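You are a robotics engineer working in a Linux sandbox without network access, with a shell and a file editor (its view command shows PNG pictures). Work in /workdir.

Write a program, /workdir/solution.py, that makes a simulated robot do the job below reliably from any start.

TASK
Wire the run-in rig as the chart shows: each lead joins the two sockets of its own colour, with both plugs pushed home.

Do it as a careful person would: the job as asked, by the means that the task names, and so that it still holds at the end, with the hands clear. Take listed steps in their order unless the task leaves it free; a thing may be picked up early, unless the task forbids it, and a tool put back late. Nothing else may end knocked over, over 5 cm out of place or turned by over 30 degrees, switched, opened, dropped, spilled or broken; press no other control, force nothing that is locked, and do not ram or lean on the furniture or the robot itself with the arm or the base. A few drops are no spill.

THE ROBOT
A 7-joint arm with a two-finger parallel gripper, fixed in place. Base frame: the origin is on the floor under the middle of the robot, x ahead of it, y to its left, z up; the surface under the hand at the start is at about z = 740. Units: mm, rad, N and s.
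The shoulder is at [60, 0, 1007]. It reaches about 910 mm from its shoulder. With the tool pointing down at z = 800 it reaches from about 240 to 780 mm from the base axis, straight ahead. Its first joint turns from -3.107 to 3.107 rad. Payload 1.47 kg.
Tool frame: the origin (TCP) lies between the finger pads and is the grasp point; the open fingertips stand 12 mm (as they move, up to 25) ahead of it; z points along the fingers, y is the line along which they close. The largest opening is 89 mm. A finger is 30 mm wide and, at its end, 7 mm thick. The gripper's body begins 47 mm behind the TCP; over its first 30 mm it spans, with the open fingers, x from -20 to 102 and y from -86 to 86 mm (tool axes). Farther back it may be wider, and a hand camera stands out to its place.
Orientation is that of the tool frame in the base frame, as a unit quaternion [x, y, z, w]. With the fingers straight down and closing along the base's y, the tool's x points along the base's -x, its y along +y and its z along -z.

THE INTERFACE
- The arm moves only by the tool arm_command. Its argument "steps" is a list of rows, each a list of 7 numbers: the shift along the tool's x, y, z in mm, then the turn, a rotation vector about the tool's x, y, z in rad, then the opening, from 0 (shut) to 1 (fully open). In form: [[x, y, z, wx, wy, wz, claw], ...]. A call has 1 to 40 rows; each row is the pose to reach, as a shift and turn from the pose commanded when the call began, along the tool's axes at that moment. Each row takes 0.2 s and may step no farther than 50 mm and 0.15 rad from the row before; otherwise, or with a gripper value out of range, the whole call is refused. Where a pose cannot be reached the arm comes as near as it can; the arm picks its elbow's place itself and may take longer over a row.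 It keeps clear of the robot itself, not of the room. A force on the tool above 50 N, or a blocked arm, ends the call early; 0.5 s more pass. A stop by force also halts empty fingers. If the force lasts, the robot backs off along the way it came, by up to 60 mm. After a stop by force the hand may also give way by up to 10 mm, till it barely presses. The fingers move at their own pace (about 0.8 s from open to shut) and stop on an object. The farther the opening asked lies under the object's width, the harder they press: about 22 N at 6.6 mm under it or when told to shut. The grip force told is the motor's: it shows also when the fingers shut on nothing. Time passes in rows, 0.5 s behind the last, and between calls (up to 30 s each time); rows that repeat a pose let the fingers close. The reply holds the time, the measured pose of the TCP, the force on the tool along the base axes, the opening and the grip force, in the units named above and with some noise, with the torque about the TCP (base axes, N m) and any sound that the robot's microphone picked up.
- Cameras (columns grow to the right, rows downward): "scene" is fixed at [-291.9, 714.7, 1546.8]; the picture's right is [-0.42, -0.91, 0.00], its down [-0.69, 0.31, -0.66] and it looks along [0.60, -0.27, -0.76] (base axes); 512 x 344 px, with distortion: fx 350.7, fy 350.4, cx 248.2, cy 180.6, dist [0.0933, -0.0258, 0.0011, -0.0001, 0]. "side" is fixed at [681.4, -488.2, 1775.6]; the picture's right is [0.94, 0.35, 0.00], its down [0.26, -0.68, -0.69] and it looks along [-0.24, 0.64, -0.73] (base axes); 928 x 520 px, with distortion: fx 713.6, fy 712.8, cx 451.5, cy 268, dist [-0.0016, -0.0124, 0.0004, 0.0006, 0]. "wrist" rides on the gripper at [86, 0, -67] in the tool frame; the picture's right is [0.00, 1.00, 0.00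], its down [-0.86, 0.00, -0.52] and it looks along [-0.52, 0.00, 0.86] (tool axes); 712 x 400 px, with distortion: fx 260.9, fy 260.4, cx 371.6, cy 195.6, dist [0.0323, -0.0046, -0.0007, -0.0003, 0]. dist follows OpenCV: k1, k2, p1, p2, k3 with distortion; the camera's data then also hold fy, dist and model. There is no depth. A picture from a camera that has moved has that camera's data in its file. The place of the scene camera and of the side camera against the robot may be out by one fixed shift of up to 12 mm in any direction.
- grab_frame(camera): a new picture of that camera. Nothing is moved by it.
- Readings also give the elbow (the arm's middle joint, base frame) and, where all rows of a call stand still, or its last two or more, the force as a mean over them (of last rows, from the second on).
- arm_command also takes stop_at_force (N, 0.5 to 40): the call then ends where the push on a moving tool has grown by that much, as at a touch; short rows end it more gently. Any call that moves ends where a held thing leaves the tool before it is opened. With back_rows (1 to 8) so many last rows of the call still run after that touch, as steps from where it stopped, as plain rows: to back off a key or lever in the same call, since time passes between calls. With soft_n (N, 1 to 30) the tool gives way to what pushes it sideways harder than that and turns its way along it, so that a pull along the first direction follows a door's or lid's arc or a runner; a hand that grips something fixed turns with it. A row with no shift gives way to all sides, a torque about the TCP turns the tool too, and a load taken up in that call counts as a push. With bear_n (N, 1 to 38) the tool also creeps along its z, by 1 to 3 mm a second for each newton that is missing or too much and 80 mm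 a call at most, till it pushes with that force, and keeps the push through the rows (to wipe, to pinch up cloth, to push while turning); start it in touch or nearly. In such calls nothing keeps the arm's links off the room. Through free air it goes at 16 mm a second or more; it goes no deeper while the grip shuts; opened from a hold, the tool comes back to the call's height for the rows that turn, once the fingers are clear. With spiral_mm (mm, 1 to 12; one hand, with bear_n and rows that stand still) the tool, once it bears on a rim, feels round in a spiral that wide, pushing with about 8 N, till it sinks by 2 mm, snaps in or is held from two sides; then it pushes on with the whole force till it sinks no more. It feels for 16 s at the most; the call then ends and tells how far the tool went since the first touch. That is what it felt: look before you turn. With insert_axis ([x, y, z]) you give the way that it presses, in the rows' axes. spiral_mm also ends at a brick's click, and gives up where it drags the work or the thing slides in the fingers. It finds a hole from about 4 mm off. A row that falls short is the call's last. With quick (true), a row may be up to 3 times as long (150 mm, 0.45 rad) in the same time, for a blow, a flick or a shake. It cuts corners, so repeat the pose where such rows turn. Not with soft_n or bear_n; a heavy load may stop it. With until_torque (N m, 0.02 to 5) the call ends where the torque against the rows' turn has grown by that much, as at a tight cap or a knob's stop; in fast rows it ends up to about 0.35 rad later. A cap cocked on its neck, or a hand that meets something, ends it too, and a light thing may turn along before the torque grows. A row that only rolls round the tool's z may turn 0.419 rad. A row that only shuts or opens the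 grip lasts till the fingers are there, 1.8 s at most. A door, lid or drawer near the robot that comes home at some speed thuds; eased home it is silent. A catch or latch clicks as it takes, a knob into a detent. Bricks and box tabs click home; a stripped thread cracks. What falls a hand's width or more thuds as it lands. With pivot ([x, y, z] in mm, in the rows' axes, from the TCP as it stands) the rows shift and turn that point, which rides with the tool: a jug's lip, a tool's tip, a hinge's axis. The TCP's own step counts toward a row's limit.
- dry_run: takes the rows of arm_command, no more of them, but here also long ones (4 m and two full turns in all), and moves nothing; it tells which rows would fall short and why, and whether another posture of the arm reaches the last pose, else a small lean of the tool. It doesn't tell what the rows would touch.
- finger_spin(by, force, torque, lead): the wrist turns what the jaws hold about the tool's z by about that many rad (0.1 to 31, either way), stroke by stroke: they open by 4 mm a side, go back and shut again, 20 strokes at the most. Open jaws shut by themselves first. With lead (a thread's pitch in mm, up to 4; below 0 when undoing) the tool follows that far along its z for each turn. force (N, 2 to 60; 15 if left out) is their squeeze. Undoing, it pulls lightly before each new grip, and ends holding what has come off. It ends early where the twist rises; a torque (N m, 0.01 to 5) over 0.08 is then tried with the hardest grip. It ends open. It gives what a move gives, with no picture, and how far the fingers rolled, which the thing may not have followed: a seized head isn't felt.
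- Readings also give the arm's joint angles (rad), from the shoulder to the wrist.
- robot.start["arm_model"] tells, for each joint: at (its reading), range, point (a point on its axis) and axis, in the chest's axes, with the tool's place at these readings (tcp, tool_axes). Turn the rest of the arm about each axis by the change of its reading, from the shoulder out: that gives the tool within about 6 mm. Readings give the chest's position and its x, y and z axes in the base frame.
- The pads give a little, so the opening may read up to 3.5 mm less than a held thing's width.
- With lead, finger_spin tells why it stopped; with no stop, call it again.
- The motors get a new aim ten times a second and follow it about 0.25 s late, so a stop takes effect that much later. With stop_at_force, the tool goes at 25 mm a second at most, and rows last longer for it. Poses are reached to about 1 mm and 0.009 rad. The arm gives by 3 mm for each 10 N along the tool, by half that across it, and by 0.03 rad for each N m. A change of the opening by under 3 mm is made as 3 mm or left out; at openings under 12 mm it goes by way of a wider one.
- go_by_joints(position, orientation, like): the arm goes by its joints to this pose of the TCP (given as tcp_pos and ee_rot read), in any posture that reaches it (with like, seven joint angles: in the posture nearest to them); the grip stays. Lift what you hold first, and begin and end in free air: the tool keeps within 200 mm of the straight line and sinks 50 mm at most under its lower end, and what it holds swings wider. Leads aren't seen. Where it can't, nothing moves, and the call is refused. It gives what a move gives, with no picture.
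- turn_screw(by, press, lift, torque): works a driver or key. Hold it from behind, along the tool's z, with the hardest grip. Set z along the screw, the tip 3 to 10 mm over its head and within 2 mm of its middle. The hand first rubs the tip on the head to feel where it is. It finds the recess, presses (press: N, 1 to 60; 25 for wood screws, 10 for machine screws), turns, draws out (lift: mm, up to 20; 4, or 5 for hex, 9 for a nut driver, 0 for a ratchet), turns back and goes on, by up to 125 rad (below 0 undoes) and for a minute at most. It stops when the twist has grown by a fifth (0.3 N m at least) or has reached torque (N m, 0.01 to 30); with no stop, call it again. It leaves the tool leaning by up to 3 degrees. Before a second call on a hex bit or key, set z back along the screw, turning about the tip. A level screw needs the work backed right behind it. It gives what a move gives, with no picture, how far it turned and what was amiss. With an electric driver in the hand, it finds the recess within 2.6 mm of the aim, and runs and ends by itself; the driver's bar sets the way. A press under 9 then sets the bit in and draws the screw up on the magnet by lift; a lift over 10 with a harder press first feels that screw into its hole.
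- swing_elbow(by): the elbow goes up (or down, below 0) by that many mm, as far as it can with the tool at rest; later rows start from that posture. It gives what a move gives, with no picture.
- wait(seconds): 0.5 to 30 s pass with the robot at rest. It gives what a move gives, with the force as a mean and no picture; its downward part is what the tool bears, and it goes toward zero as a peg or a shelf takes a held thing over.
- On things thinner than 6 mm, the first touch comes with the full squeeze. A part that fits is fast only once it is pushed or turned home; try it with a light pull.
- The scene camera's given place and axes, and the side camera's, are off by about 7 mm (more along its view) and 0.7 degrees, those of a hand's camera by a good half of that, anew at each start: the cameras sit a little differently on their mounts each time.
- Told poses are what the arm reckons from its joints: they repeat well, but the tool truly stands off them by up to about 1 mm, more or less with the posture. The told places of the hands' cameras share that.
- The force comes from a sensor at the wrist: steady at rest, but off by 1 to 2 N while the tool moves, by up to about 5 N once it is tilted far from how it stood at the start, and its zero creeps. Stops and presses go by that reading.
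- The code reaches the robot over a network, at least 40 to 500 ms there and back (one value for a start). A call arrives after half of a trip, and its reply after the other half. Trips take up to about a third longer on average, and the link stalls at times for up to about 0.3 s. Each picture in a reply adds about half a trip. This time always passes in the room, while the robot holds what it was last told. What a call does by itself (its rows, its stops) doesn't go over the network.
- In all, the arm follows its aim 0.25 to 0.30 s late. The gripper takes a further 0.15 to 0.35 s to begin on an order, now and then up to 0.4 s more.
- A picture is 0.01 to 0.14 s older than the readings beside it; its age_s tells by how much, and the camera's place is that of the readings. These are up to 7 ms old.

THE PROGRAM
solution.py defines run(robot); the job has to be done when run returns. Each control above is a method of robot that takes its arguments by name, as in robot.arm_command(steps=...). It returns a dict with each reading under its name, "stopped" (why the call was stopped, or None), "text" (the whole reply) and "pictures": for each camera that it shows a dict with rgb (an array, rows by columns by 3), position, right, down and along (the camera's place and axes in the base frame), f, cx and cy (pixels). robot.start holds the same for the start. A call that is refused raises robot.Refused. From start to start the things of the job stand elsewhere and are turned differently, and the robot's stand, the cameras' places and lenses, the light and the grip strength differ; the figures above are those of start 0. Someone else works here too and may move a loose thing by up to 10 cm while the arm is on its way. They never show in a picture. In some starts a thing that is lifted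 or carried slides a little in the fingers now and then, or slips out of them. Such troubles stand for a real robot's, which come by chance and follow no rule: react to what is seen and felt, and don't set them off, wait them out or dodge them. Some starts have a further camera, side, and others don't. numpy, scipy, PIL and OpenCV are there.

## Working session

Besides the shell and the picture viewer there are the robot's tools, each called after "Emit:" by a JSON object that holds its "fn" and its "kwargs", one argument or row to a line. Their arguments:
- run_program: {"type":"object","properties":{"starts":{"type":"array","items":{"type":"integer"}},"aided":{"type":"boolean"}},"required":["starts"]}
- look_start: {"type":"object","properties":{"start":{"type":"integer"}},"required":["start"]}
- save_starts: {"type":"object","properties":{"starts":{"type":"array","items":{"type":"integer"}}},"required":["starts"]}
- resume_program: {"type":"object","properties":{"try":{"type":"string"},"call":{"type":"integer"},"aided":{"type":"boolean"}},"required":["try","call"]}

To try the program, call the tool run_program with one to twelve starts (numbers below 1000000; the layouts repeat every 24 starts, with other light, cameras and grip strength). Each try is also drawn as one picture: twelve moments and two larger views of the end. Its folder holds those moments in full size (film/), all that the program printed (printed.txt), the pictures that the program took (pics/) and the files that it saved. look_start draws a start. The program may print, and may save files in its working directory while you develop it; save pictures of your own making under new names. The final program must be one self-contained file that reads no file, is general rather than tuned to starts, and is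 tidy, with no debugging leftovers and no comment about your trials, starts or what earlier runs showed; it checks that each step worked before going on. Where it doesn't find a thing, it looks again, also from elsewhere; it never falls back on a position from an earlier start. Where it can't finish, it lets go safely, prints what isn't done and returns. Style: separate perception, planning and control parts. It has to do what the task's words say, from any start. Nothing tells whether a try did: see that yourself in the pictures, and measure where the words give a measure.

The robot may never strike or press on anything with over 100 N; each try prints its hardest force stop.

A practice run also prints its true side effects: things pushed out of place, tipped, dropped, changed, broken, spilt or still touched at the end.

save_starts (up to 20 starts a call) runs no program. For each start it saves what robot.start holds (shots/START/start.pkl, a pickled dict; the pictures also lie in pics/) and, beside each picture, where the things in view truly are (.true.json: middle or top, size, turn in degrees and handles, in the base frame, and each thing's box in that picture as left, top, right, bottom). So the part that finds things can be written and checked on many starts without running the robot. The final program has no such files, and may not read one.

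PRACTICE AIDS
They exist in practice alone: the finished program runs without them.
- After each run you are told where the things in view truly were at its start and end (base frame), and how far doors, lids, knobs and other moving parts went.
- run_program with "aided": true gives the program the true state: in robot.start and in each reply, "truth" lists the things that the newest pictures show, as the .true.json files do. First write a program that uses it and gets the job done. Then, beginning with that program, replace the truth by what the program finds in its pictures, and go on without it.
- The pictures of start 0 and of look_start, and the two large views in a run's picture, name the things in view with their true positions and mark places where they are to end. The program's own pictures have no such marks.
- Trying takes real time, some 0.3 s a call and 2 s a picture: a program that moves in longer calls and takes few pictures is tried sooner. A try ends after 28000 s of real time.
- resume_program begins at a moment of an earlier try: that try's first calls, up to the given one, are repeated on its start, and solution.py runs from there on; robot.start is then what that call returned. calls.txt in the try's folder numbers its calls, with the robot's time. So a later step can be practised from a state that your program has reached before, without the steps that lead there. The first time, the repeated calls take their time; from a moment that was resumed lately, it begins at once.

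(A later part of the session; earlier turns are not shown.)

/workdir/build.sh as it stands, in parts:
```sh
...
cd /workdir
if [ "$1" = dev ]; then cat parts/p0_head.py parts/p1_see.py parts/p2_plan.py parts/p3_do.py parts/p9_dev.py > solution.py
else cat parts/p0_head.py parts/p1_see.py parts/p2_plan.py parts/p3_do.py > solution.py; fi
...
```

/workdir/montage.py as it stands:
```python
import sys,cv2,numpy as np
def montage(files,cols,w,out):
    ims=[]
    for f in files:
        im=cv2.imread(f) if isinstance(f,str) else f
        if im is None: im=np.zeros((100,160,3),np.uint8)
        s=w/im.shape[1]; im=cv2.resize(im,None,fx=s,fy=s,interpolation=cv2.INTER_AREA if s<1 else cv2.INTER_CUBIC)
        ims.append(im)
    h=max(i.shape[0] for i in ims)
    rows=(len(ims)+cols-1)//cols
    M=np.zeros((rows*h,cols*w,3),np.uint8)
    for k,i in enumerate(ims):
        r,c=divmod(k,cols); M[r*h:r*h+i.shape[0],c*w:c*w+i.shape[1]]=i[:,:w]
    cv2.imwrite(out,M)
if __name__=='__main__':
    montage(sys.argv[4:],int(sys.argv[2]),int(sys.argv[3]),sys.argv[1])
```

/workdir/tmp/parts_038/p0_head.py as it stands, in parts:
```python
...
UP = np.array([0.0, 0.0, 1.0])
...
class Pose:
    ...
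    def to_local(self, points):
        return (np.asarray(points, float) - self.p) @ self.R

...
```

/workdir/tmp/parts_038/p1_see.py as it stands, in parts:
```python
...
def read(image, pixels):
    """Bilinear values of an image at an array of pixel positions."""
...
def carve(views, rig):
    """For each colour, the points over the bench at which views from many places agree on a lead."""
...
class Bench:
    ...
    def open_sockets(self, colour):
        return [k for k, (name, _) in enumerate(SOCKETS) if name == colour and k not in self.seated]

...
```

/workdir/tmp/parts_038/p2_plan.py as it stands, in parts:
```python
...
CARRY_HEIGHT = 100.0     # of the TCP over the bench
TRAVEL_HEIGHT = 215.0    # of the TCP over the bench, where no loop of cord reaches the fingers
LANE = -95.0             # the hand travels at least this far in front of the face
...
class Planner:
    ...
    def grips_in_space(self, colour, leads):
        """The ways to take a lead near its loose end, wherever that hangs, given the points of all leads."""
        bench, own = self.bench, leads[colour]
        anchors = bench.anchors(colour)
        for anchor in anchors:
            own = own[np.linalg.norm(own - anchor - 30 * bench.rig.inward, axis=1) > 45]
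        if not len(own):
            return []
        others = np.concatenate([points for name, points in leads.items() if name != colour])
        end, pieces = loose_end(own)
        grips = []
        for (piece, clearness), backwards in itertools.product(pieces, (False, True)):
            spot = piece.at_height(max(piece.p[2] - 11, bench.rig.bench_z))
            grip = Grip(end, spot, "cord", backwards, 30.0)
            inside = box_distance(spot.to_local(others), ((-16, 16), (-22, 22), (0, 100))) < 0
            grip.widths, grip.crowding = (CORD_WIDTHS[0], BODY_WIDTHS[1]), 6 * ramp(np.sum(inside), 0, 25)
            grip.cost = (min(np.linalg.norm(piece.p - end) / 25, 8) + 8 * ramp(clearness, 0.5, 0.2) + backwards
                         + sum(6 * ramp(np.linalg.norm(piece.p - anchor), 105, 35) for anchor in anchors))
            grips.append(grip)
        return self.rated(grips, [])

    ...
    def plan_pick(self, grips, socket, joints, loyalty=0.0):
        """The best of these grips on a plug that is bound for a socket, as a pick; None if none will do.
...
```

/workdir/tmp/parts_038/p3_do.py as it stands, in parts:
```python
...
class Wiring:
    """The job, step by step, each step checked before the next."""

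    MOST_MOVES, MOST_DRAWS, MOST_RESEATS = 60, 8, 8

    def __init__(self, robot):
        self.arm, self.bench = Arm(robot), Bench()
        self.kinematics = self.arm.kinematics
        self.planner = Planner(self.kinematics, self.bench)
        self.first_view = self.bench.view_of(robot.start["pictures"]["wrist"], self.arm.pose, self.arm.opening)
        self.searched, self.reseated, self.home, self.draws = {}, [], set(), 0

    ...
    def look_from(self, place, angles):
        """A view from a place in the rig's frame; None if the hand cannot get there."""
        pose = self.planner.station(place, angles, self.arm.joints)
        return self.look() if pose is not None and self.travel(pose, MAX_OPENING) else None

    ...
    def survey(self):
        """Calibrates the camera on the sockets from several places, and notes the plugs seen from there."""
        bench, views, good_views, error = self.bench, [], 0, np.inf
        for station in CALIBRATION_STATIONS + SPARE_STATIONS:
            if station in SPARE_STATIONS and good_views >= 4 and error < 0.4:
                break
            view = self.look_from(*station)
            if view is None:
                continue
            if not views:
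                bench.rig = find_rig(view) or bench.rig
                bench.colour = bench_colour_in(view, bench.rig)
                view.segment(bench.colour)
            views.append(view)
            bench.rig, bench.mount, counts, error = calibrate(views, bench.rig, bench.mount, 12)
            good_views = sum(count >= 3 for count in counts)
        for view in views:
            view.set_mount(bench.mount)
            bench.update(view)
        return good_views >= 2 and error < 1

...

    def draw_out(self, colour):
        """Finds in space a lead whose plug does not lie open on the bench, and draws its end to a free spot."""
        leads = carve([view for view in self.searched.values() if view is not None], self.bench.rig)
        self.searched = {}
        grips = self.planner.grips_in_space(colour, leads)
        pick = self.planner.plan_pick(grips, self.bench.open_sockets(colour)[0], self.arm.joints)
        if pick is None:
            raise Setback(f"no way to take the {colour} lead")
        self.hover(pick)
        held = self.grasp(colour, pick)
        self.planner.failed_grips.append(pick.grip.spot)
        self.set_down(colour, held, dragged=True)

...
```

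```bash
cd /workdir && cat lg.sh; W=170 ./lg.sh 038_start520 | head -150
```

```text
#!/bin/bash
cut -c1-${W:-260} runs/$1/trace.txt | grep -v "calibrate\|hole\|SOUND\|depth\|grasp\|it sank" | sed 's/    */ /g; s/\[ */[/g; s/  */ /g' | tr -d "'" | awk '/picture/{pic=$3; next} {print (pic?"p" pic " ":"") $0; pic=""}'
p2  21.9 by joints [0.476, 0.061, 0.276, 2.011, -0.016, 1.07, -2.642]
p6  53.2 loose *red [-176.9 291.1 6.5] h5 0.98 | *red [-168.4 173.9 6.6] h6 0.66 | *bla [-153.9 20.7 6.5] h-29 0.97 | *bla [-97.7 121.7 6.5] h-29 0.88 | *
 53.2 loose *red [-176.4 290.9 6.7] h5 0.99 | *red [-167.3 173.8 7.4] h6 0.98 | *bla [-96.8 122.1 6.5] h-29 0.98 ; kept 7
 53.2 loose *bla [-97.2 121.9 6.6] h-29 0.99 | *bla [-154.3 21.9 6.8] h-30 0.97 | *yel [-43.6 -139.3 6.4] h6 0.74 | *gre [-88.4 -192. 6.6] h31 0.96 | 
 53.2 loose *yel [-67.3 -24.5 6.7] h12 0.99 | *yel [-43.2 -138.2 6.7] h11 0.98 | *gre [-150.4 -94.9 7.4] h33 0.98 | *gre [-88.2 -192.5 7. ] h33 0.97 | *
 53.2 loose *yel [-67. -24.1 6.9] h12 0.99 | *yel [-43.7 -137.6 6.8] h11 0.99 | *gre [-88.2 -191.4 7.2] h31 0.97 ; kept 7
 53.2 loose *gre [-150.5 -94.4 6.9] h33 0.99 | *gre [-88.5 -192.6 6.6] h32 0.99 | *blu [-120.2 -278.6 6.5] h17 0.99 | *blu [-83.7 -388.5 6.6] h15 0.79 
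 53.2 MOVE (yellow, [-67. -24.1 6.9] h12, 0.99, 4) [gre>yel, red>bla, yel>gre]
 53.2 pick (body, set 8, 26.0, 1.5, lean 0, direct, , 0.0 0.0 0.5, [0. 2.6])
 96.2 by joints [0.443, 0.148, 0.017, 1.895, -0.009, 1.098, 2.606]
p7  99.2 loose *yel [-67.1 -24. 6.8] h12 0.99 | *yel [-43.6 -137.3 6.9] h12 0.98 ; kept 8
 99.2 pick (body, set 8, 26.0, 1.5, lean 0, direct, , 0.0 0.0 0.0, [0. 2.6])
 113.2 shut 12.8 True force 16.2
p8  121.4 pin [-0. -0. 0.1] pitch 0.2
p9  135.4 loose *yel [-42.7 -137. 7.4] h6 0.98 | *gre [-87.8 -192.3 6.7] h31 0.97 ; kept 7
 135.4 gap 4 0.6
 151.5 shut 13.1 True force 16.4
p10  162.8 gap 4 0.6
 162.8 MOVE (red, [-167.3 173.8 7.4] h6, 0.98, 2) [gre>yel, red>bla, yel>gre]
 162.8 pick (body, set 8, 26.0, 5.3, lean 0, direct, , 1.0 1.0 1.1, [-0.4 3. ])
p11  174.9 loose *red [-176.6 291.2 6.9] h4 0.99 | *red [-167.3 173.9 7. ] h6 0.85 ; kept 7
 174.9 pick (body, set 8, 26.0, 5.3, lean 0, direct, , 1.0 1.0 1.1, [-0.4 3. ])
 186.7 STOP call 70 stopped in row 1: the held thing left the tool; the commanded pose is now the measured one [0.5, -0.3, 0.6] 16.0
 189.6 shut 13.1 True force 16.4
p12  200.7 pin [0.1 0. -6.8] pitch -10.4
 225.4 SPIRAL
p13  238.0 loose ; kept 8
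 238.0 gap 2 6.0
p15  256.5 NO BODY
 256.5 gap 2 None
 256.5 NO BODY
 256.5 gap 2 None
 274.1 shut 8.8 False force 0.1
p16  278.9 NO BODY
 278.9 gap 2 None
p18  296.9 NO BODY
 296.9 gap 2 None
 296.9 NO BODY
 296.9 gap 2 None
 306.8 ELBOW [2.615, 0.284, -1.639, 2.15, 0.332, 1.037, 2.548] [2.649, 0.176, -1.641, 2.159, 0.208, 1.005, 2.644]
p19  306.8 loose *red [-171.3 299. 6.6] h62 0.99 | *red [-26.9 138.1 6.6] h13 0.98 | *bla [-61.3 105.3 6.8] h-102 0.98 ; kept 6
 306.8 search red True
 306.8 MOVE (red, [-26.9 138.1 6.6] h13, 0.98, 0) [gre>yel, red>bla, yel>gre]
 306.8 pick (body, set 8, 26.0, 5.3, lean 0, direct, , 1.0 1.0 1.7, [0. 2.9])
 317.8 by joints [1.19, 0.061, -0.422, 2.011, 0.033, 1.073, 2.876]
p20  321.0 loose *red [-27.7 138.6 7. ] h11 0.96 ; kept 8
 321.0 pick (body, set 8, 26.0, 5.3, lean 0, direct, , 1.0 1.0 1.2, [0. 2.9])
 334.5 shut 13.1 True force 25.9
p21  346.8 pin [1.5 0. -0.9] pitch -2.2
p22  364.3 loose *bla [-53.6 101. 6.7] h-76 0.96 ; kept 7
 364.3 gap 0 5.2
p24  383.2 gap 0 5.1
 383.2 gap 0 4.9
 402.6 shut 13.1 True force 16.4
p25  410.9 gap 0 0.7
p26  420.0 loose *red [-171.6 309.7 6.5] h52 0.99 ; kept 7
 420.0 search red True
 420.0 MOVE (black, [-97.2 121.9 6.6] h-29, 0.99, 1) [gre>yel, yel>gre]
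 420.0 pick (body, set 8, 26.0, 1.5, lean 0, direct, , 0.0 0.0 0.5, [0. -2.7])
 434.9 by joints [0.524, 0.03, 0.236, 2.042, -0.007, 1.07, -2.66]
p27  437.8 loose *bla [-54.7 101.1 6.6] h-74 0.78 ; kept 7
 437.8 pick (cord, set 50, 26.0, 0.8, lean 0, STAGE, , 0.0 6.0 6.5, [0. -1.8])
p28  450.3 loose *bla [-56.6 100. 6.5] h-76 0.93 | *bla [-14.5 130.9 6.3] h-142 0.70 ; kept 6
 450.3 pick (body, set 8, 21.0, 1.5, lean 0, direct, , 0.0 0.4 2.4, [0. -1.9])
p29  463.4 loose *bla [-56.4 100.1 6.5] h-76 0.96 | *bla [-17.3 131.8 7. ] h-138 0.85 ; kept 6
 463.4 pick (body, set 8, 21.0, 1.5, lean 0, direct, , 2.3 2.7 2.7, [0. -1.9])
 478.0 shut 17.3 True force 18.6
p30  489.7 pin [-0.1 0. -0.3] pitch -0.5
p31  508.4 loose *bla [-5.2 159.3 6.3] h-102 0.86 ; kept 6
 508.4 gap 1 5.6
p33  526.6 gap 1 5.8
 526.6 gap 1 5.5
 545.4 shut 13.1 True force 26.2
p34  553.5 gap 1 2.2
p36  571.4 gap 1 2.5
 571.4 gap 1 1.8
 591.1 shut 13.1 True force 26.0
p37  603.1 gap 1 1.8
p39  620.8 gap 1 2.1
 620.8 gap 1 1.4
 640.3 shut 13.1 True force 15.9
 646.2 set down [-100. 160. 6.5] h0
p40  661.7 loose *red [-171.9 309.2 7. ] h52 0.98 | *bla [-99.4 158.7 6.5] h-5 0.99 | *bla [-22.8 164.6 6.6] h-48 0.91 ; kept 5
 661.7 UNPLUGGED 1 True
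 661.7 MOVE (black, [-99.4 158.7 6.5] h-5, 0.99, 3) [gre>yel, yel>gre]
 661.7 pick (body, set 8, 26.0, 1.5, lean 0, direct, , 0.0 0.0 0.1, [0. -3.])
p41  668.4 loose *bla [-99. 158.5 6.6] h-5 0.99 | *bla [-21.1 163.8 6.3] h-48 0.78 ; kept 6
 668.4 pick (body, set 8, 26.0, 1.5, lean 0, direct, , 0.0 0.0 0.1, [0. -3.])
 682.4 shut 12.8 True force 16.0
p42  692.5 pin [0. 0. 0.3] pitch 0.5
p43  706.5 loose *bla [-27. 164.6 6.6] h-30 0.96 | *yel [-42.2 -135.7 7.3] h4 0.97 ; kept 5
 706.5 gap 3 0.5
 706.5 MOVE (black, [-27. 164.6 6.6] h-30, 0.96, 1) [gre>yel, yel>gre]
 706.5 pick (body, set 8, 26.0, 1.5, lean 12, direct, , 0.0 1.0 1.1, [-0.2 -2.4])
p44  719.5 loose *bla [-26. 163. 6.2] h-26 0.95 ; kept 6
 719.5 pick (body, set 8, 26.0, 1.5, lean 6, direct, , 0.2 0.7 0.7, [-0.1 -2.6])
 733.1 shut 12.8 True force 16.4
p45  743.2 pin [0.5 -0. -4.8] pitch -7.1
p46  760.7 loose ; kept 6
 760.7 gap 1 -0.2
 760.7 MOVE (red, [-171.9 309.2 7. ] h52, 0.98, 2) [gre>yel, yel>gre]
 760.7 pick (body, set 8, 26.0, 1.5, lean 0, direct, , 0.0 0.0 0.6, [0. 2.6])
 776.6 by joints [0.527, -0.058, 0.635, 2.129, 0.042, 1.063, 2.59]
p47  779.5 loose *red [-171.3 311. 6.7] h52 0.99 ; kept 5
 779.5 pick (body, set 8, 26.0, 1.5, lean 0, direct, , 0.0 0.0 0.0, [0. 2.6])
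 793.8 shut 12.8 True force 16.5
p48  808.8 pin [0.4 -0. 0.8] pitch 0.9
 819.7 SPIRAL
p49  828.2 loose ; kept 5
 828.2 gap 2 0.4
 828.2 MOVE (green, [-150.5 -94.4 6.9] h33, 0.99, 5) [gre>yel, yel>gre]
 828.2 pick (body, set 8, 26.0, 1.5, lean 0, direct, , 1.5 1.5 1.5, [0. 2.1])
p50  839.5 loose *gre [-137.3 -79.9 6.7] h33 0.99 | *gre [-88.3 -192. 6.6] h33 0.98 ; kept 3
 839.5 pick (body, set 8, 26.0, 5.3, lean 0, direct, , 4.0 4.0 4.0, [0. 2.1])
 853.9 shut 12.8 True force 16.6
p51  863.8 pin [0.5 -0. 0.1] pitch -0.1
p52  877.5 loose *yel [-40.9 -139.5 7.1] h-6 0.98 | *gre [-80.3 -197.5 7. ] h-22 0.98 ; kept 2
 877.5 gap 5 0.2
 877.5 MOVE (green, [-80.3 -197.5 7. ] h-22, 0.98, 8) []
 877.5 pick (body, set 8, 26.0, 1.5, lean 0, direct, , 0.7 0.7 0.7, [0. 2.9])
p53  888.3 loose *gre [-80.7 -198.9 6.7] h-23 0.99 ; kept 3
 888.3 pick (body, set 8, 26.0, 1.5, lean 0, direct, , 0.0 0.0 0.0, [0. 2.9])
 902.7 shut 12.8 True force 16.9
p54  910.5 pin [0.4 0. -0.3] pitch -0.7
p55  924.4 loose *yel [-41.1 -140. 7.1] h-5 0.98 | *blu [-83.2 -386.9 8.3] h19 0.98 ; kept 1
 924.4 gap 8 0.3
 924.4 MOVE (yellow, [-41.1 -140. 7.1] h-5, 0.98, 7) []
 924.4 pick (body, set 8, 26.0, 1.5, lean 0, direct, , 0.2 0.2 0.2, [0. 2.7])
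p56  936.6 loose *yel [-40.8 -139.9 6.9] h-6 0.98 ; kept 2
 936.6 pick (body, set 8, 26.0, 1.5, lean 0, direct, , 0.0 0.0 0.0, [0. 2.8])
 951.5 shut 12.8 True force 16.8
p57  960.9 pin [-0.1 0. 0.3] pitch 0.4
 972.0 SPIRAL
p58  980.3 loose ; kept 2
 980.3 gap 7 0.3
 980.3 MOVE (blue, [-120.2 -278.6 6.5] h17, 0.99, 6) []
 980.3 pick (body, set 8, 26.0, 5.3, lean 0, direct, , 2.0 2.0 2.0, [0. 2.1])
p59  991.3 loose *blu [-120.3 -278.5 6.9] h18 1.00 | *blu [-84. -388.3 7. ] h19 0.99 ; kept 0
 991.3 pick (body, set 8, 26.0, 1.5, lean 0, direct, , 0.0 0.0 0.0, [0. 2.1])
1005.7 shut 12.8 True force 16.4
p60 1020.6 pin [0.6 -0. 1. ] pitch 1.1
1032.3 SPIRAL
p61 1040.8 loose ; kept 1
1040.8 gap 6 0.1
p62 1050.8 loose *blu [-102.7 -313. 6.6] h-63 0.99 ; kept 0
1050.8 search blue True
1050.8 MOVE (blue, [-102.7 -313. 6.6] h-63, 0.99, 9) []
1050.8 pick (body, set 8, 26.0, 1.5, lean 0, direct, , 0.0 0.0 0.6, [-1.1 3. ])
p63 1058.9 loose *blu [-104.4 -314.8 6.8] h-63 0.99 ; kept 0
1058.9 pick (body, set 8, 26.0, 1.5, lean 0, direct, , 0.0 0.0 0.6, [-1.1 3. ])
```

```bash
cd /workdir && cat runs/038_start520/printed.txt | head -30; cat t_raw.py; cat t_calls.py; cat mkresume.py; cat t_tug2.py; cat rp.py
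```

```text
All ten plugs are home.
import sys,glob,cv2
from montage import montage
fs=sorted(glob.glob(f'runs/{sys.argv[1]}/pics/*_wrist.png')); ims=[]
for k in sys.argv[2].split(','):
    im=cv2.imread(fs[int(k)]); cv2.putText(im,k,(8,28),0,1,(255,0,255),2); ims.append(im)
montage(ims,int(sys.argv[3]),int(sys.argv[4]),'/workdir/tmp/m.png')
import pickle,sys,numpy as np
from scipy.spatial.transform import Rotation as R
np.set_printoptions(precision=0,suppress=True,linewidth=200)
L=pickle.load(open(f'/workdir/runs/{sys.argv[1]}/log.pkl','rb'))
for i in range(int(sys.argv[2]),int(sys.argv[3])):
    n,kw,r=L[i]
    if isinstance(r,str): print(i,n,'REFUSED',r[:100])
    elif 'tcp_pos' in r:
        M=R.from_quat(r['ee_rot']).as_matrix(); st=np.array(kw.get('steps',[[0]*7]))
        print(i,n[:3],r['t'],np.array(r['tcp_pos']),'h%.0f l%.0f'%(np.degrees(np.arctan2(-M[1,0],-M[0,0])),np.degrees(np.arccos(min(-M[2,2],1)))),'F',np.array(r['contact_force']),round(r['opening']),len(st),st[-1,:3],'g',kw.get('stop_at_force'),'J',np.round(np.array(r['joint angles']),1).tolist(),(r['stopped'] or '')[:60],'SHORT'*('out of reach' in r['text']))
"""Appends to the dev build the state needed to go on from a moment of an earlier run: name, seated sockets."""
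import sys,subprocess
from rp import *
r=Run(sys.argv[1]).cal(); st=r.log[0][2]
subprocess.run(['./build.sh','dev'])
keep={k:st[k] for k in ('arm_model','chest position','chest axes')}
open('solution.py','a').write(f'''
def run(robot):
    rec = Recorder.__new__(Recorder); rec.r, rec.Refused, rec.n = robot, robot.Refused, 0
    rec.start = dict({keep!r}, **robot.start); rec.start['pictures'] = robot.grab_frame(camera='wrist')['pictures']
    _LOG.append(('start', None, dict(rec.start, pictures=None)))
    try:
        w = _W[0] = Wiring(rec); b = w.bench
        b.rig, b.mount, b.colour = Rig({r.b.rig.holes.tolist()}), np.array({r.b.mount.tolist()}), np.array({r.b.colour.tolist()}, np.float32)
        b.seated = set({sys.argv[2]}); w.home = set(b.seated)
        w.find_rig = w.survey = lambda: True
        print(w.do())
    except Exception:
        print(traceback.format_exc())
    finally:
        pickle.dump(_LOG, open('log.pkl', 'wb'))
''')
import sys,time
from rp import *
r=Run(sys.argv[1]).cal(); ks=list(eval(sys.argv[2])); colour=sys.argv[3]; r.b.seated=set(eval(sys.argv[4])); rig=r.b.rig
V=[r.view(k) for k in ks]; L=carve(V,rig); P=Planner(Kinematics(r.log[0][2]),r.b)
print([rig.frame.to_local(v.camera.p).round().tolist() for v in V])
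G=P.grips_in_space(colour,L)
for g in G[:6]: print(rig.frame.to_local(g.spot.p),round(np.degrees(wrap(g.spot.heading-rig.heading))),g.backwards,round(g.cost,1),round(g.crowding,1))
C={'red':(0,0,255),'black':(0,0,0),'yellow':(0,200,255),'green':(0,160,0),'blue':(255,80,0)}
c0=rig.frame.to_local(G[0].centre); S=3
ims=[]
for a,b in ((1,0),(1,2),(0,2)):
    im=np.full((600,600,3),255,np.uint8)
    def px(p):
        o=np.array([c0[0],c0[1],60]); q=(p-o)*S
        return (int(300+q[a]),int(300-q[b]))
    for c in list(set(L)-{colour})+[colour]:
        for p in rig.frame.to_local(L[c]): cv2.circle(im,px(p),2,C[c],-1)
    for n,g in enumerate(G[:6:2]):
        s=g.spot.shifted(11*UP); e=rig.frame.to_local(s.to_base([[-15,0,0],[15,0,0]])); cv2.line(im,px(e[0]),px(e[1]),(255,0,255),2); cv2.putText(im,str(n),px(e[1]),0,.6,(255,0,255),2)
    ims.append(im)
for v in V[:9]:
    im=bgr(v); s=G[0].spot.shifted(11*UP); e=v.project(s.to_base([[-15,0,0],[15,0,0]])).astype(int); cv2.line(im,tuple(e[0].tolist()),tuple(e[1].tolist()),(255,0,255),1)
    ims.append(zoom(v,e.mean(0),(100,100),3,img=im))
montage(ims,4,480,'/workdir/tmp/m.png')
"""Helpers to look at recorded runs."""
import pickle,sys,re,glob
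exec(''.join(open(f'/workdir/parts/{p}.py').read() for p in ('p0_head','p1_see','p2_plan','p3_do')))
from montage import montage
np.set_printoptions(precision=2,suppress=True,linewidth=200)
import json,os
class Run:
    def __init__(s,name):
        s.dir=f'/workdir/runs/{name}'; s.b=Bench()
        s.calls=[None]+sorted(int(os.path.basename(f).split('_')[0]) for f in glob.glob(s.dir+'/pics/*_wrist.png'))[1:]
        s.log=pickle.load(open(s.dir+'/log.pkl','rb')) if os.path.exists(s.dir+'/log.pkl') else None
        s.idx=[0]+[i for i,(a,_,_) in enumerate(s.log) if a=='grab_frame'] if s.log else None
    def truth(s,k): return s.log[s.idx[k]][2].get('truth',[])
    def pic(s,call):
        f=s.dir+'/pics/%03d_wrist'%call; return dict(json.load(open(f+'.json')),rgb=cv2.imread(f+'.png')[:,:,::-1])
    def view(s,k,opening=88.8):
        c=s.calls[k]; p=s.pic(c)
        if s.log:
            r=[r for n,kw,r in s.log[:s.idx[k]] if not isinstance(r,str) and 'tcp_pos' in r][-1]
            return s.b.view_of(p,Pose(r['tcp_pos'],Rotation.from_quat(r['ee_rot']).as_matrix()),r['opening'])
        d0=pickle.load(open('/workdir/shots/0/start.pkl','rb')); t0=Pose(d0['tcp_pos'],Rotation.from_quat(d0['ee_rot']).as_matrix())
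        cam=t0.inverse()*View(d0['pictures']['wrist'],None,0,np.zeros(6)).told
        return s.b.view_of(p,View(p,None,0,np.zeros(6)).told*cam.inverse(),opening)
    def cal(s,ks=None):
        b=s.b; V=[]; ks=ks or range(1,7 if s.dir.split("/")[-1]>="013" else 6)
        for k in ks:
            V.append(s.view(k))
            if len(V)==1:
                b.rig=find_rig(V[0]) or find_rig(b.view_of(s.pic(0),V[0].tool,88.8)); b.colour=bench_colour_in(V[0],b.rig); V[0].segment(b.colour)
            b.rig,b.mount,c,e=calibrate(V,b.rig,b.mount,12)
        return s
def bgr(v): return v.rgb[:,:,::-1].clip(0,255).astype(np.uint8).copy()
def zoom(v,centre,half,scale,poses=(),text='',img=None):
    u,w=np.round(centre).astype(int); hx,hy=half; u=np.clip(u,hx,v.shape[1]-hx); w=np.clip(w,hy,v.shape[0]-hy)
    im=bgr(v) if img is None else img
    c=cv2.resize(im[w-hy:w+hy,u-hx:u+hx],None,fx=scale,fy=scale,interpolation=cv2.INTER_CUBIC)
    for p in poses:
        for part in PLUG_PARTS: cv2.polylines(c,[cv2.convexHull(((v.project(p.to_base(part))-[u-hx,w-hy]+.5)*scale).astype(np.int32))],True,(255,255,255))
    cv2.putText(c,str(text),(3,16),0,.55,(255,0,255),2); return c
def sheet(run,ks,cols=3,w=530):
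    ims=[]
    for k in ks:
        im=bgr(run.view(k)); cv2.putText(im,str(k),(8,28),0,1,(255,0,255),2); ims.append(im)
    montage(ims,cols,w,'/workdir/tmp/m.png')
```

```bash
cd /workdir && awk '$1>160 && $1<280' runs/038_start520/trace.txt | cut -c1-220; python3 t_raw.py 038_start520 11,12,13,14,15,16 3 560
```

```text
 162.8    picture 10 call 61
 162.8    gap 4 0.6
 162.8 MOVE ('red', '[-167.3  173.8    7.4] h6', '0.98', 2) ['gre>yel', 'red>bla', 'yel>gre']
 162.8    pick ('body', 'set 8', 26.0, 5.3, 'lean 0', 'direct', '', '1.0 1.0 1.1', '[-0.4  3. ]')
 174.9    picture 11 call 65
 174.9    loose *red [-176.6  291.2    6.9] h4 0.99 | *red [-167.3  173.9    7. ] h6 0.85 ; kept 7
 174.9    pick ('body', 'set 8', 26.0, 5.3, 'lean 0', 'direct', '', '1.0 1.0 1.1', '[-0.4  3. ]')
 186.7    STOP call 70 stopped in row 1: the held thing left the tool; the commanded pose is now the measured one [0.5, -0.3, 0.6] 16.0
 189.6    shut 13.1 True force 16.4
 189.6    grasp [-7.8 -0.  23.8]
 200.7    picture 12 call 75
 200.7    pin [ 0.1  0.  -6.8] pitch -10.4
 200.7    hole [ 0.  -0.5 -0.1]
 205.7    depth [ 2.1 -0.3 -0.6] F [-8.7 -0.3  2.3]
 225.4    STOP call 80 stopped in row 6: it sank and bears again, or is held from two sides; the commanded pose is now the measured one [-0.5, -0.9, -0.3] 12.8
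 225.4    SPIRAL
 225.4    depth [ 6.7  1.  -8.3] F [-1.  -0.3 -0.3]
 232.7    depth [ 18.8   1.  -14.6] F [-0.4  0.1 -0.5]
 238.0    picture 13 call 87
 238.0    loose  ; kept 8
 238.0    gap 2 6.0
 248.0    picture 14 call 91
 256.5    picture 15 call 95
 256.5    NO BODY
 256.5    gap 2 None
 256.5    NO BODY
 256.5    gap 2 None
 274.1    shut 8.8 False force 0.1
 278.9    picture 16 call 106
 278.9    NO BODY
 278.9    gap 2 None
```

View /workdir/tmp/m.png

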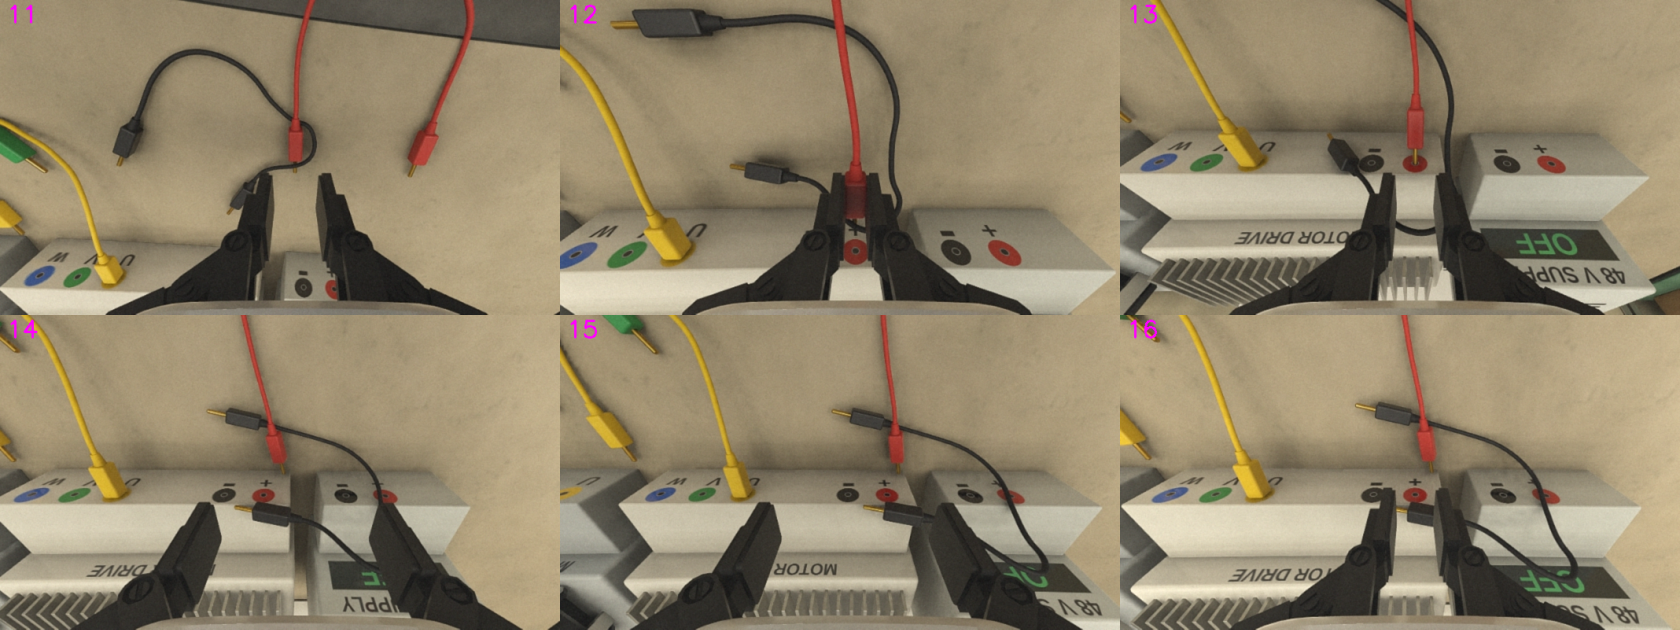

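```bash
cd /workdir; awk '$1>318 && $1<412' runs/038_start520/trace.txt | cut -c1-200; awk '$1>460 && $1<560' runs/038_start520/trace.txt | cut -c1-200; python3 t_raw.py 038_start520 19,21,22,29,30,31,34,37,40 3 560
```

```text
 321.0    picture 20 call 125
 321.0    loose *red [-27.7 138.6   7. ] h11 0.96 ; kept 8
 321.0    pick ('body', 'set 8', 26.0, 5.3, 'lean 0', 'direct', '', '1.0 1.0 1.2', '[0.  2.9]')
 334.5    shut 13.1 True force 25.9
 334.5    grasp [-8.3 -0.  24.2]
 346.8    picture 21 call 135
 346.8    pin [ 1.5  0.  -0.9] pitch -2.2
 346.8    hole [0.  0.  0.2]
 351.8    depth [ 4.7  0.5 -2.2] F [-2.8 -0.1 -1.4]
 359.4    depth [18.1  0.8 -5. ] F [-1.2  0.1 -1.5]
 364.3    picture 22 call 144
 364.3    loose *bla [-53.6 101.    6.7] h-76 0.96 ; kept 7
 364.3    gap 0 5.2
 374.8    picture 23 call 148
 383.2    picture 24 call 152
 383.2    gap 0 5.1
 383.2    gap 0 4.9
 402.6    shut 13.1 True force 16.4
 404.7    SOUND snap
 410.9    picture 25 call 166
 410.9    gap 0 0.7
 463.4    picture 29 call 184
 463.4    loose *bla [-56.4 100.1   6.5] h-76 0.96 | *bla [-17.3 131.8   7. ] h-138 0.85 ; kept 6
 463.4    pick ('body', 'set 8', 21.0, 1.5, 'lean 0', 'direct', '', '2.3 2.7 2.7', '[ 0.  -1.9]')
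 478.0    shut 17.3 True force 18.6
 478.0    grasp [-8.   0.  18.7]
 489.7    picture 30 call 194
 489.7    pin [-0.1  0.  -0.3] pitch -0.5
 489.7    hole [ 0.   0.7 -0.2]
 494.8    depth [ 5.   0.8 -1. ] F [-2.3  1.7 -0.7]
 502.6    depth [18.7  0.8 -2.7] F [-4.   0.7 -1.7]
 508.4    picture 31 call 203
 508.4    loose *bla [ -5.2 159.3   6.3] h-102 0.86 ; kept 6
 508.4    gap 1 5.6
 518.1    picture 32 call 207
 526.6    picture 33 call 211
 526.6    gap 1 5.8
 526.6    gap 1 5.5
 545.4    shut 13.1 True force 26.2
 547.4    SOUND snap
 553.5    picture 34 call 225
 553.5    gap 1 2.2
```

View /workdir/tmp/m.png

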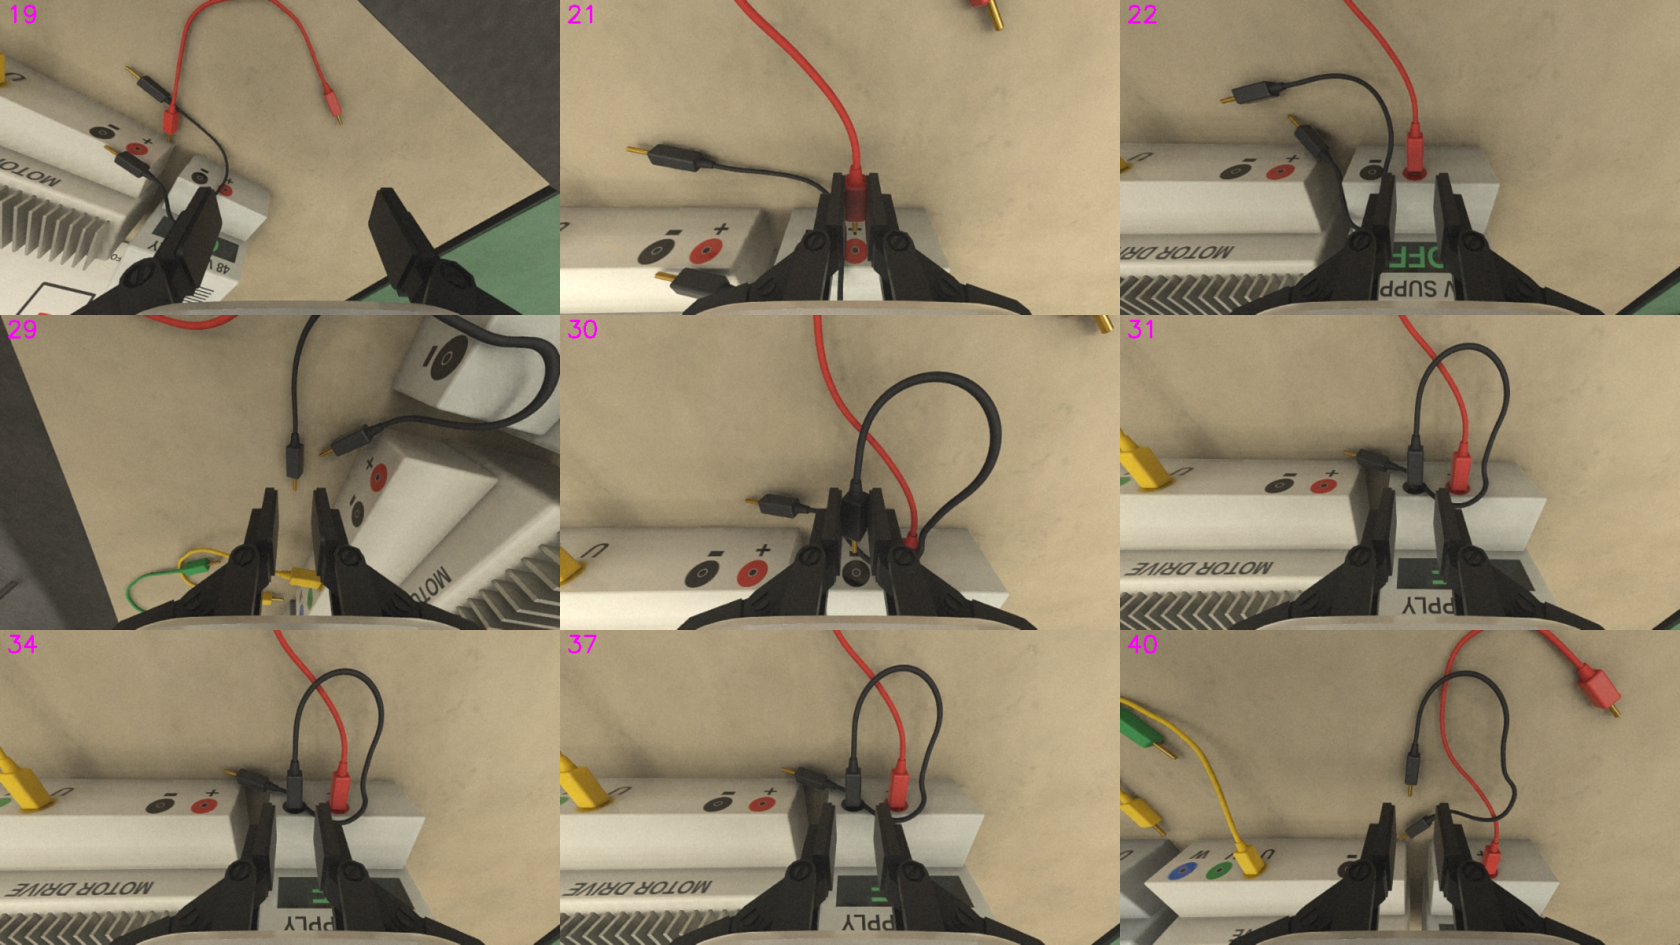

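```bash
cd /workdir && W=230 ./lg.sh 038_start510 | awk '$1+0>700 || $2+0>700' | grep -v "loose ;" | head -90; awk 'NR>=385 && NR<=410' runs/038_start510/calls.txt | cut -c1-120
```

```text
 714.3 shut 3.2 True force 27.9
 714.3 set down [-180. -140. 6.5] h-65
 724.3 STOP call 307 force [3.5, 3.5, 0.6] 3.5
p46  733.6 loose *yel [-87.9 -5.9 6.6] h32 0.75 ; kept 0
p47  742.2 loose *gre [-81.2 -102.7 6.4] h-24 0.78 ; kept 1
 742.2 search green True
 742.2 MOVE (green, [-81.2 -102.7 6.4] h-24, 0.78, 8) [gre>yel, yel>gre]
 742.2 pick (cord, set 110, 26.0, 0.8, lean 0, STAGE, , 1.5 8.7 8.7, [0. -2.8])
p48  750.1 loose *gre [-82.1 -102.3 6.5] h-24 0.73 ; kept 1
 750.1 IN THE WAY green [-82.1 -102.3 6.5] h-24 6
 750.1 IN THE WAY green [-82.1 -102.3 6.5] h-24 6
 771.7 shut 13.3 True force 28.0
 777.1 set down [-200. -180. 6.5] h0
p49  796.5 loose *yel [-175.5 -49.5 6.8] h55 0.98 ; kept 1
 796.5 UNPLUGGED 6 True
p50  805.9 loose *yel [-190.1 -108.4 6.7] h118 0.97 | *gre [-45.8 -103.1 6.5] h10 0.98 | *blu [-134.7 -199.2 6.9] h4 0.70 ; kept 0
 805.9 search green True
 805.9 MOVE (green, [-45.8 -103.1 6.5] h10, 0.98, 8) [blu>gre, blu>yel, gre>yel, yel>gre]
 805.9 pick (body, set 8, 26.0, 1.5, lean 0, direct, , 0.0 0.0 0.5, [0. 2.7])
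 820.1 by joints [0.494, 0.274, 0.031, 1.738, -0.009, 1.126, 2.712]
p51  822.5 loose *gre [-48.3 -103.8 6.7] h10 0.99 ; kept 2
 822.5 pick (body, set 8, 26.0, 1.5, lean 0, direct, , 0.0 0.0 0.0, [0. 2.7])
 835.2 shut 12.8 True force 28.1
p52  846.2 pin [-0.1 -0. -0.3] pitch -0.4
 858.2 gap 8 -0.2
 858.2 MOVE (blue, [-134.7 -199.2 6.9] h4, 0.70, 6) [blu>yel]
 858.2 pick (body, set 8, 26.0, 5.3, lean 0, direct, , 4.6 4.6 4.6, [0. 2.6])
p54  868.4 loose *blu [-133.6 -197.6 7.2] h5 0.91 ; kept 1
 868.4 pick (body, set 8, 26.0, 5.3, lean 0, direct, , 3.9 3.9 3.9, [0. 2.6])
p55  878.8 loose *yel [-176.9 -103.3 7.8] h109 0.98 | *blu [-134.2 -196.2 7.1] h7 0.91 ; kept 0
 878.8 SETBACK missed a blue plug
 878.8 MOVE (yellow, [-176.9 -103.3 7.8] h109, 0.98, 7) [blu>yel]
 878.8 pick (body, set 8, 21.0, 1.5, lean 0, direct, , 1.5 1.9 1.9, [0. 0.9])
p56  891.4 loose *yel [-177.2 -105.9 7. ] h109 0.98 ; kept 1
 891.4 pick (body, set 8, 21.0, 1.5, lean 0, direct, , 1.4 1.8 1.8, [0. 0.9])
 904.3 shut 12.8 True force 27.8
p57  915.3 pin [1.1 0. 2.2] pitch 2.5
 927.6 gap 7 -0.3
 927.6 MOVE (blue, [-134.2 -196.2 7.1] h7, 0.91, 6) []
 927.6 pick (body, set 8, 26.0, 5.3, lean 0, direct, , 8.4 8.4 8.4, [0. 2.6])
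 936.6 SETBACK a blue plug is not where it was seen
 945.5 search blue True
 950.5 search blue True
 950.5 MOVE None []
 957.3 search blue True
 957.3 MOVE None []
 963.6 search blue True
 963.6 MOVE None []
 971.3 search blue True
 971.3 MOVE None []
 978.7 search blue True
 978.7 MOVE None []
 988.9 by joints [0.45, 0.634, 0.632, 1.306, -0.134, 1.625, -2.498]
 990.2 SHORT call 425
 993.6 search blue True
 993.6 MOVE None []
 998.7 search blue True
 998.7 MOVE None []
 998.7 search blue False
 998.7 TUG blue {red: 1634, black: 200, yellow: 2097, green: 2544, blue: 2239} [([-120.6 -188.6 44.6] h-129, False, np.float64(6.0), np.float64(3.6)), ([-120.6 -188.6 44.6] h51, True, np.float64(7.0), np.float64(
 998.7 pick (cord, set 17, 30.0, 0.8, lean 0, STAGE, , 3.6 6.0 6.0, [0. -1.3])
1025.1 shut 0.0 False force 22.5
1029.7 SETBACK missed a blue plug
1040.3 search blue True
1050.9 by joints [0.29, 0.346, -0.066, 1.641, 0.028, 1.155, 2.721]
1052.9 search blue True
1052.9 MOVE None []
1059.6 search blue True
1059.6 MOVE None []
1066.1 search blue True
1066.1 MOVE None []
1074.2 search blue True
1074.2 MOVE None []
1081.3 search blue True
1081.3 MOVE None []
1091.6 by joints [0.461, 0.627, 0.614, 1.307, -0.124, 1.625, -2.503]
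1092.9 SHORT call 477
1096.3 search blue True
1096.3 MOVE None []
1101.3 search blue True
1101.3 MOVE None []
1101.3 search blue False
1101.3 TUG blue {red: 1706, black: 171, yellow: 1904, green: 2442, blue: 2055} [([-127.5 -175. 66.5] h-61, False, np.float64(2.6), np.float64(0.0)), ([-127.5 -175. 66.5] h119, True, np.float64(3.6), np.float64(
1101.3 pick (cord, set 30, 30.0, 0.8, lean 0, STAGE, , 0.0 2.6 2.6, [0. -2.5])
1125.3 shut 0.0 False force 22.7
1128.9 SETBACK missed a blue plug
1137.5 search blue True
1147.9 by joints [0.316, 0.349, -0.098, 1.637, 0.04, 1.159, 2.716]
1150.0 search blue True
1150.0 MOVE None []
385 915.3 s arm_command
386 915.3 s grab_frame
387 916.9 s arm_command
388 919.5 s arm_command
389 922.0 s arm_command
390 923.0 s arm_command
391 925.0 s arm_command
392 927.6 s arm_command
393 927.7 s grab_frame
394 933.8 s arm_command
395 935.2 s arm_command
396 936.6 s arm_command
397 936.7 s grab_frame
398 942.8 s arm_command
399 944.5 s arm_command
400 945.5 s arm_command
401 945.6 s grab_frame
402 948.1 s arm_command
403 949.5 s arm_command
404 950.5 s arm_command
405 950.6 s grab_frame
406 954.1 s arm_command
407 956.2 s arm_command
408 957.3 s arm_command
409 957.3 s grab_frame
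410 959.8 s arm_command
```

```bash
cd /workdir && python3 - <<'E'
p='parts/p3_do.py'; s=open(p).read()
old=s[s.index('    def draw_out(self, colour):'):s.index('        pick = self.planner.plan_pick(grips, self.bench.open_sockets(colour)[0]')]
new='''    def draw_out(self, colour):
        """Finds in space a lead whose plug does not lie open on the bench, and draws its end to a free spot."""
        rig, views = self.bench.rig, list(self.searched.values())
        self.searched = {}
        grips = self.planner.grips_in_space(colour, carve(views, rig))
        if grips:
            over = rig.frame.to_local(grips[0].centre) * [1, 1, 0] + CIRCLING_HEIGHT * UP
            views += [self.look_from(over, (heading, 0, 0)) for heading in range(-120, 181, 60)]
            grips = self.planner.grips_in_space(colour, carve(views, rig))
'''
s=s.replace(old,new).replace("MOST_RESEATS = 60, 8, 8","MOST_RESEATS = 60, 12, 8")
open(p,'w').write(s)
p='parts/p2_plan.py'; s=open(p).read()
s=s.replace('''TRAVEL_HEIGHT = 215.0 ''','''CIRCLING_HEIGHT = 170.0  # of the TCP over the bench, where it looks at a tangle from all sides
TRAVEL_HEIGHT = 215.0 ''',1)
s=s.replace("max(piece.p[2] - 11, bench.rig.bench_z)","max(piece.p[2] - 16, bench.rig.bench_z)")
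open(p,'w').write(s)
p='parts/p1_see.py'; s=open(p).read()
s=s.replace('''    for view in views:
        labels = np.argmax''','''    for view in filter(None, views):
        labels = np.argmax''')
open(p,'w').write(s)
E
grep -n "CIRCLING\|filter(None" parts/*.py; python3 mkresume.py 038_start510 "[0,1,2,3,4,5,7,8,9]"
```

```text
parts/p1_see.py:509:    for view in filter(None, views):
parts/p2_plan.py:8:CIRCLING_HEIGHT = 170.0  # of the TCP over the bench, where it looks at a tangle from all sides
parts/p3_do.py:315:            over = rig.frame.to_local(grips[0].centre) * [1, 1, 0] + CIRCLING_HEIGHT * UP
1924 solution.py
```

Emit:
{"fn": "resume_program", "kwargs": {
  "try": "038_start510",
  "call": 397,
  "aided": true
}}

```text
start 510: the program ran to its end; ended at 2937 s after 939 calls; force stops 0; side effects: none; picture: runs/039_start510/film.png
truly, at the start (base frame, mm): red lead middle [194.0, 585.0, 743.0]; red plug middle [155.0, 690.0, 746.0], turned -11.0 degrees; red plug middle [269.0, 668.0, 746.0], turned -11.0 degrees; black lead middle [301.0, 428.0, 743.0]; black plug middle [292.0, 540.0, 746.0], turned -27.0 degrees; black plug middle [396.0, 487.0, 746.0], turned -27.0 degrees; yellow lead middle [440.0, 243.0, 743.0]; yellow plug middle [488.0, 344.0, 746.0], turned -57.0 degrees; yellow plug middle [551.0, 246.0, 746.0], turned -57.0 degrees; green lead middle [345.0, 205.0, 740.0]; green plug middle [385.0, 309.0, 746.0], turned -52.0 degrees; green plug middle [457.0, 218.0, 747.0], turned -52.0 degrees; blue lead middle [680.0, 53.0, 743.0]; blue plug middle [711.0, 160.0, 746.0], turned -47.0 degrees; blue plug middle [790.0, 75.0, 746.0], turned -47.0 degrees
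truly, at the end (base frame, mm): red lead middle [326.0, 471.0, 772.0]; red plug middle [352.0, 579.0, 786.0], turned -45.0 degrees; red plug middle [433.0, 497.0, 786.0], turned -45.0 degrees; black lead middle [352.0, 445.0, 770.0]; black plug middle [378.0, 552.0, 786.0], turned -45.0 degrees; black plug middle [459.0, 471.0, 786.0], turned -45.0 degrees; yellow lead middle [542.0, 274.0, 767.0]; yellow plug middle [529.0, 402.0, 786.0], turned -45.0 degrees; yellow plug middle [640.0, 290.0, 786.0], turned 150.0 degrees; green lead middle [550.0, 249.0, 776.0]; green plug middle [555.0, 375.0, 786.0], turned -45.0 degrees; green plug middle [533.0, 169.0, 749.0], turned 53.0 degrees; blue lead middle [547.0, 248.0, 767.0]; blue plug middle [581.0, 349.0, 786.0], turned 36.0 degrees; blue plug middle [532.0, 189.0, 760.0], turned -59.0 degrees
Trying again: missed a blue plug
Trying again: a blue plug is not where it was seen
Trying again: missed a blue plug
Trying again: a blue plug is not where it was seen
Trying again: missed a blue plug
Trying again: a blue plug is not where it was seen
Trying again: missed a blue plug
Trying again: a blue plug is not where it was seen
Trying again: missed a blue plug
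Trying again: a blue plug is not where it was seen
Trying again: missed a blue plug
Trying again: a blue plug is not where it was seen
Trying again: a blue plug is not where it was seen
Trying again: a blue plug is not where it was seen
Trying again: a green plug is not where it was seen
Trying again: a green plug is not where it was seen
Trying again: a green plug is not where it was seen
Trying again: a blue plug is not where it was seen
Trying again: a blue plug is not where it was seen
Trying again: a blue plug is not where it was seen
Traceback (most recent call last):
  File "solution.py", line 1935, in run
    print(w.do())
          ~~~~^^
  File "solution.py", line 1834, in do
    self.work()
    ~~~~~~~~~^^
  File "solution.py", line 1822, in work
    elif not self.remedy() and self.inspect():
             ~~~~~~~~~~~^^
  File "solution.py", line 1810, in remedy
    self.draw_out(colours[self.draws % len(colours)])
    ~~~~~~~~~~~~~^^^^^^^^^^^^^^^^^^^^^^^^^^^^^^^^^^^^
  File "solution.py", line 1615, in draw_out
    views += [self.look_from(over, (heading, 0, 0)) for heading in range(-120, 181, 60)]
              ~~~~~~~~~~~~~~^^^^^^^^^^^^^^^^^^^^^^^
  File "solution.py", line 1460, in look_from
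    return self.look() if pose is not None and self.travel(pose, MAX_OPENING) else None
                                               ~~~~~~~~~~~^^^^^^^^^^^^^^^^^^^
  File "solution.py", line 1448, in travel
    arm.move(planner.in_lane(planner.overhead(arm.aim), TRAVEL_HEIGHT), opening=opening)
    ~~~~~~~~^^^^^^^^^^^^^^^^^^^^^^^^^^^^^^^^^^^^^^^^^^^^^^^^^^^^^^^^^^^^^^^^^^^^^^^^^^^^
  File "solution.py", line 1345, in move
    self.note(self.robot.arm_command(steps=rows, **options))
              ~~~~~~~~~~~~~~~~~~~~~~^^^^^^^^^^^^^^^^^^^^^^^
  File "solution.py", line 1867, in call
    if _T[0] - s.start['t'] > LIMIT: raise TimeoutError('watchdog')
                                     ^^^^^^^^^^^^^^^^^^^^^^^^^^^^^^
TimeoutError: watchdog
```

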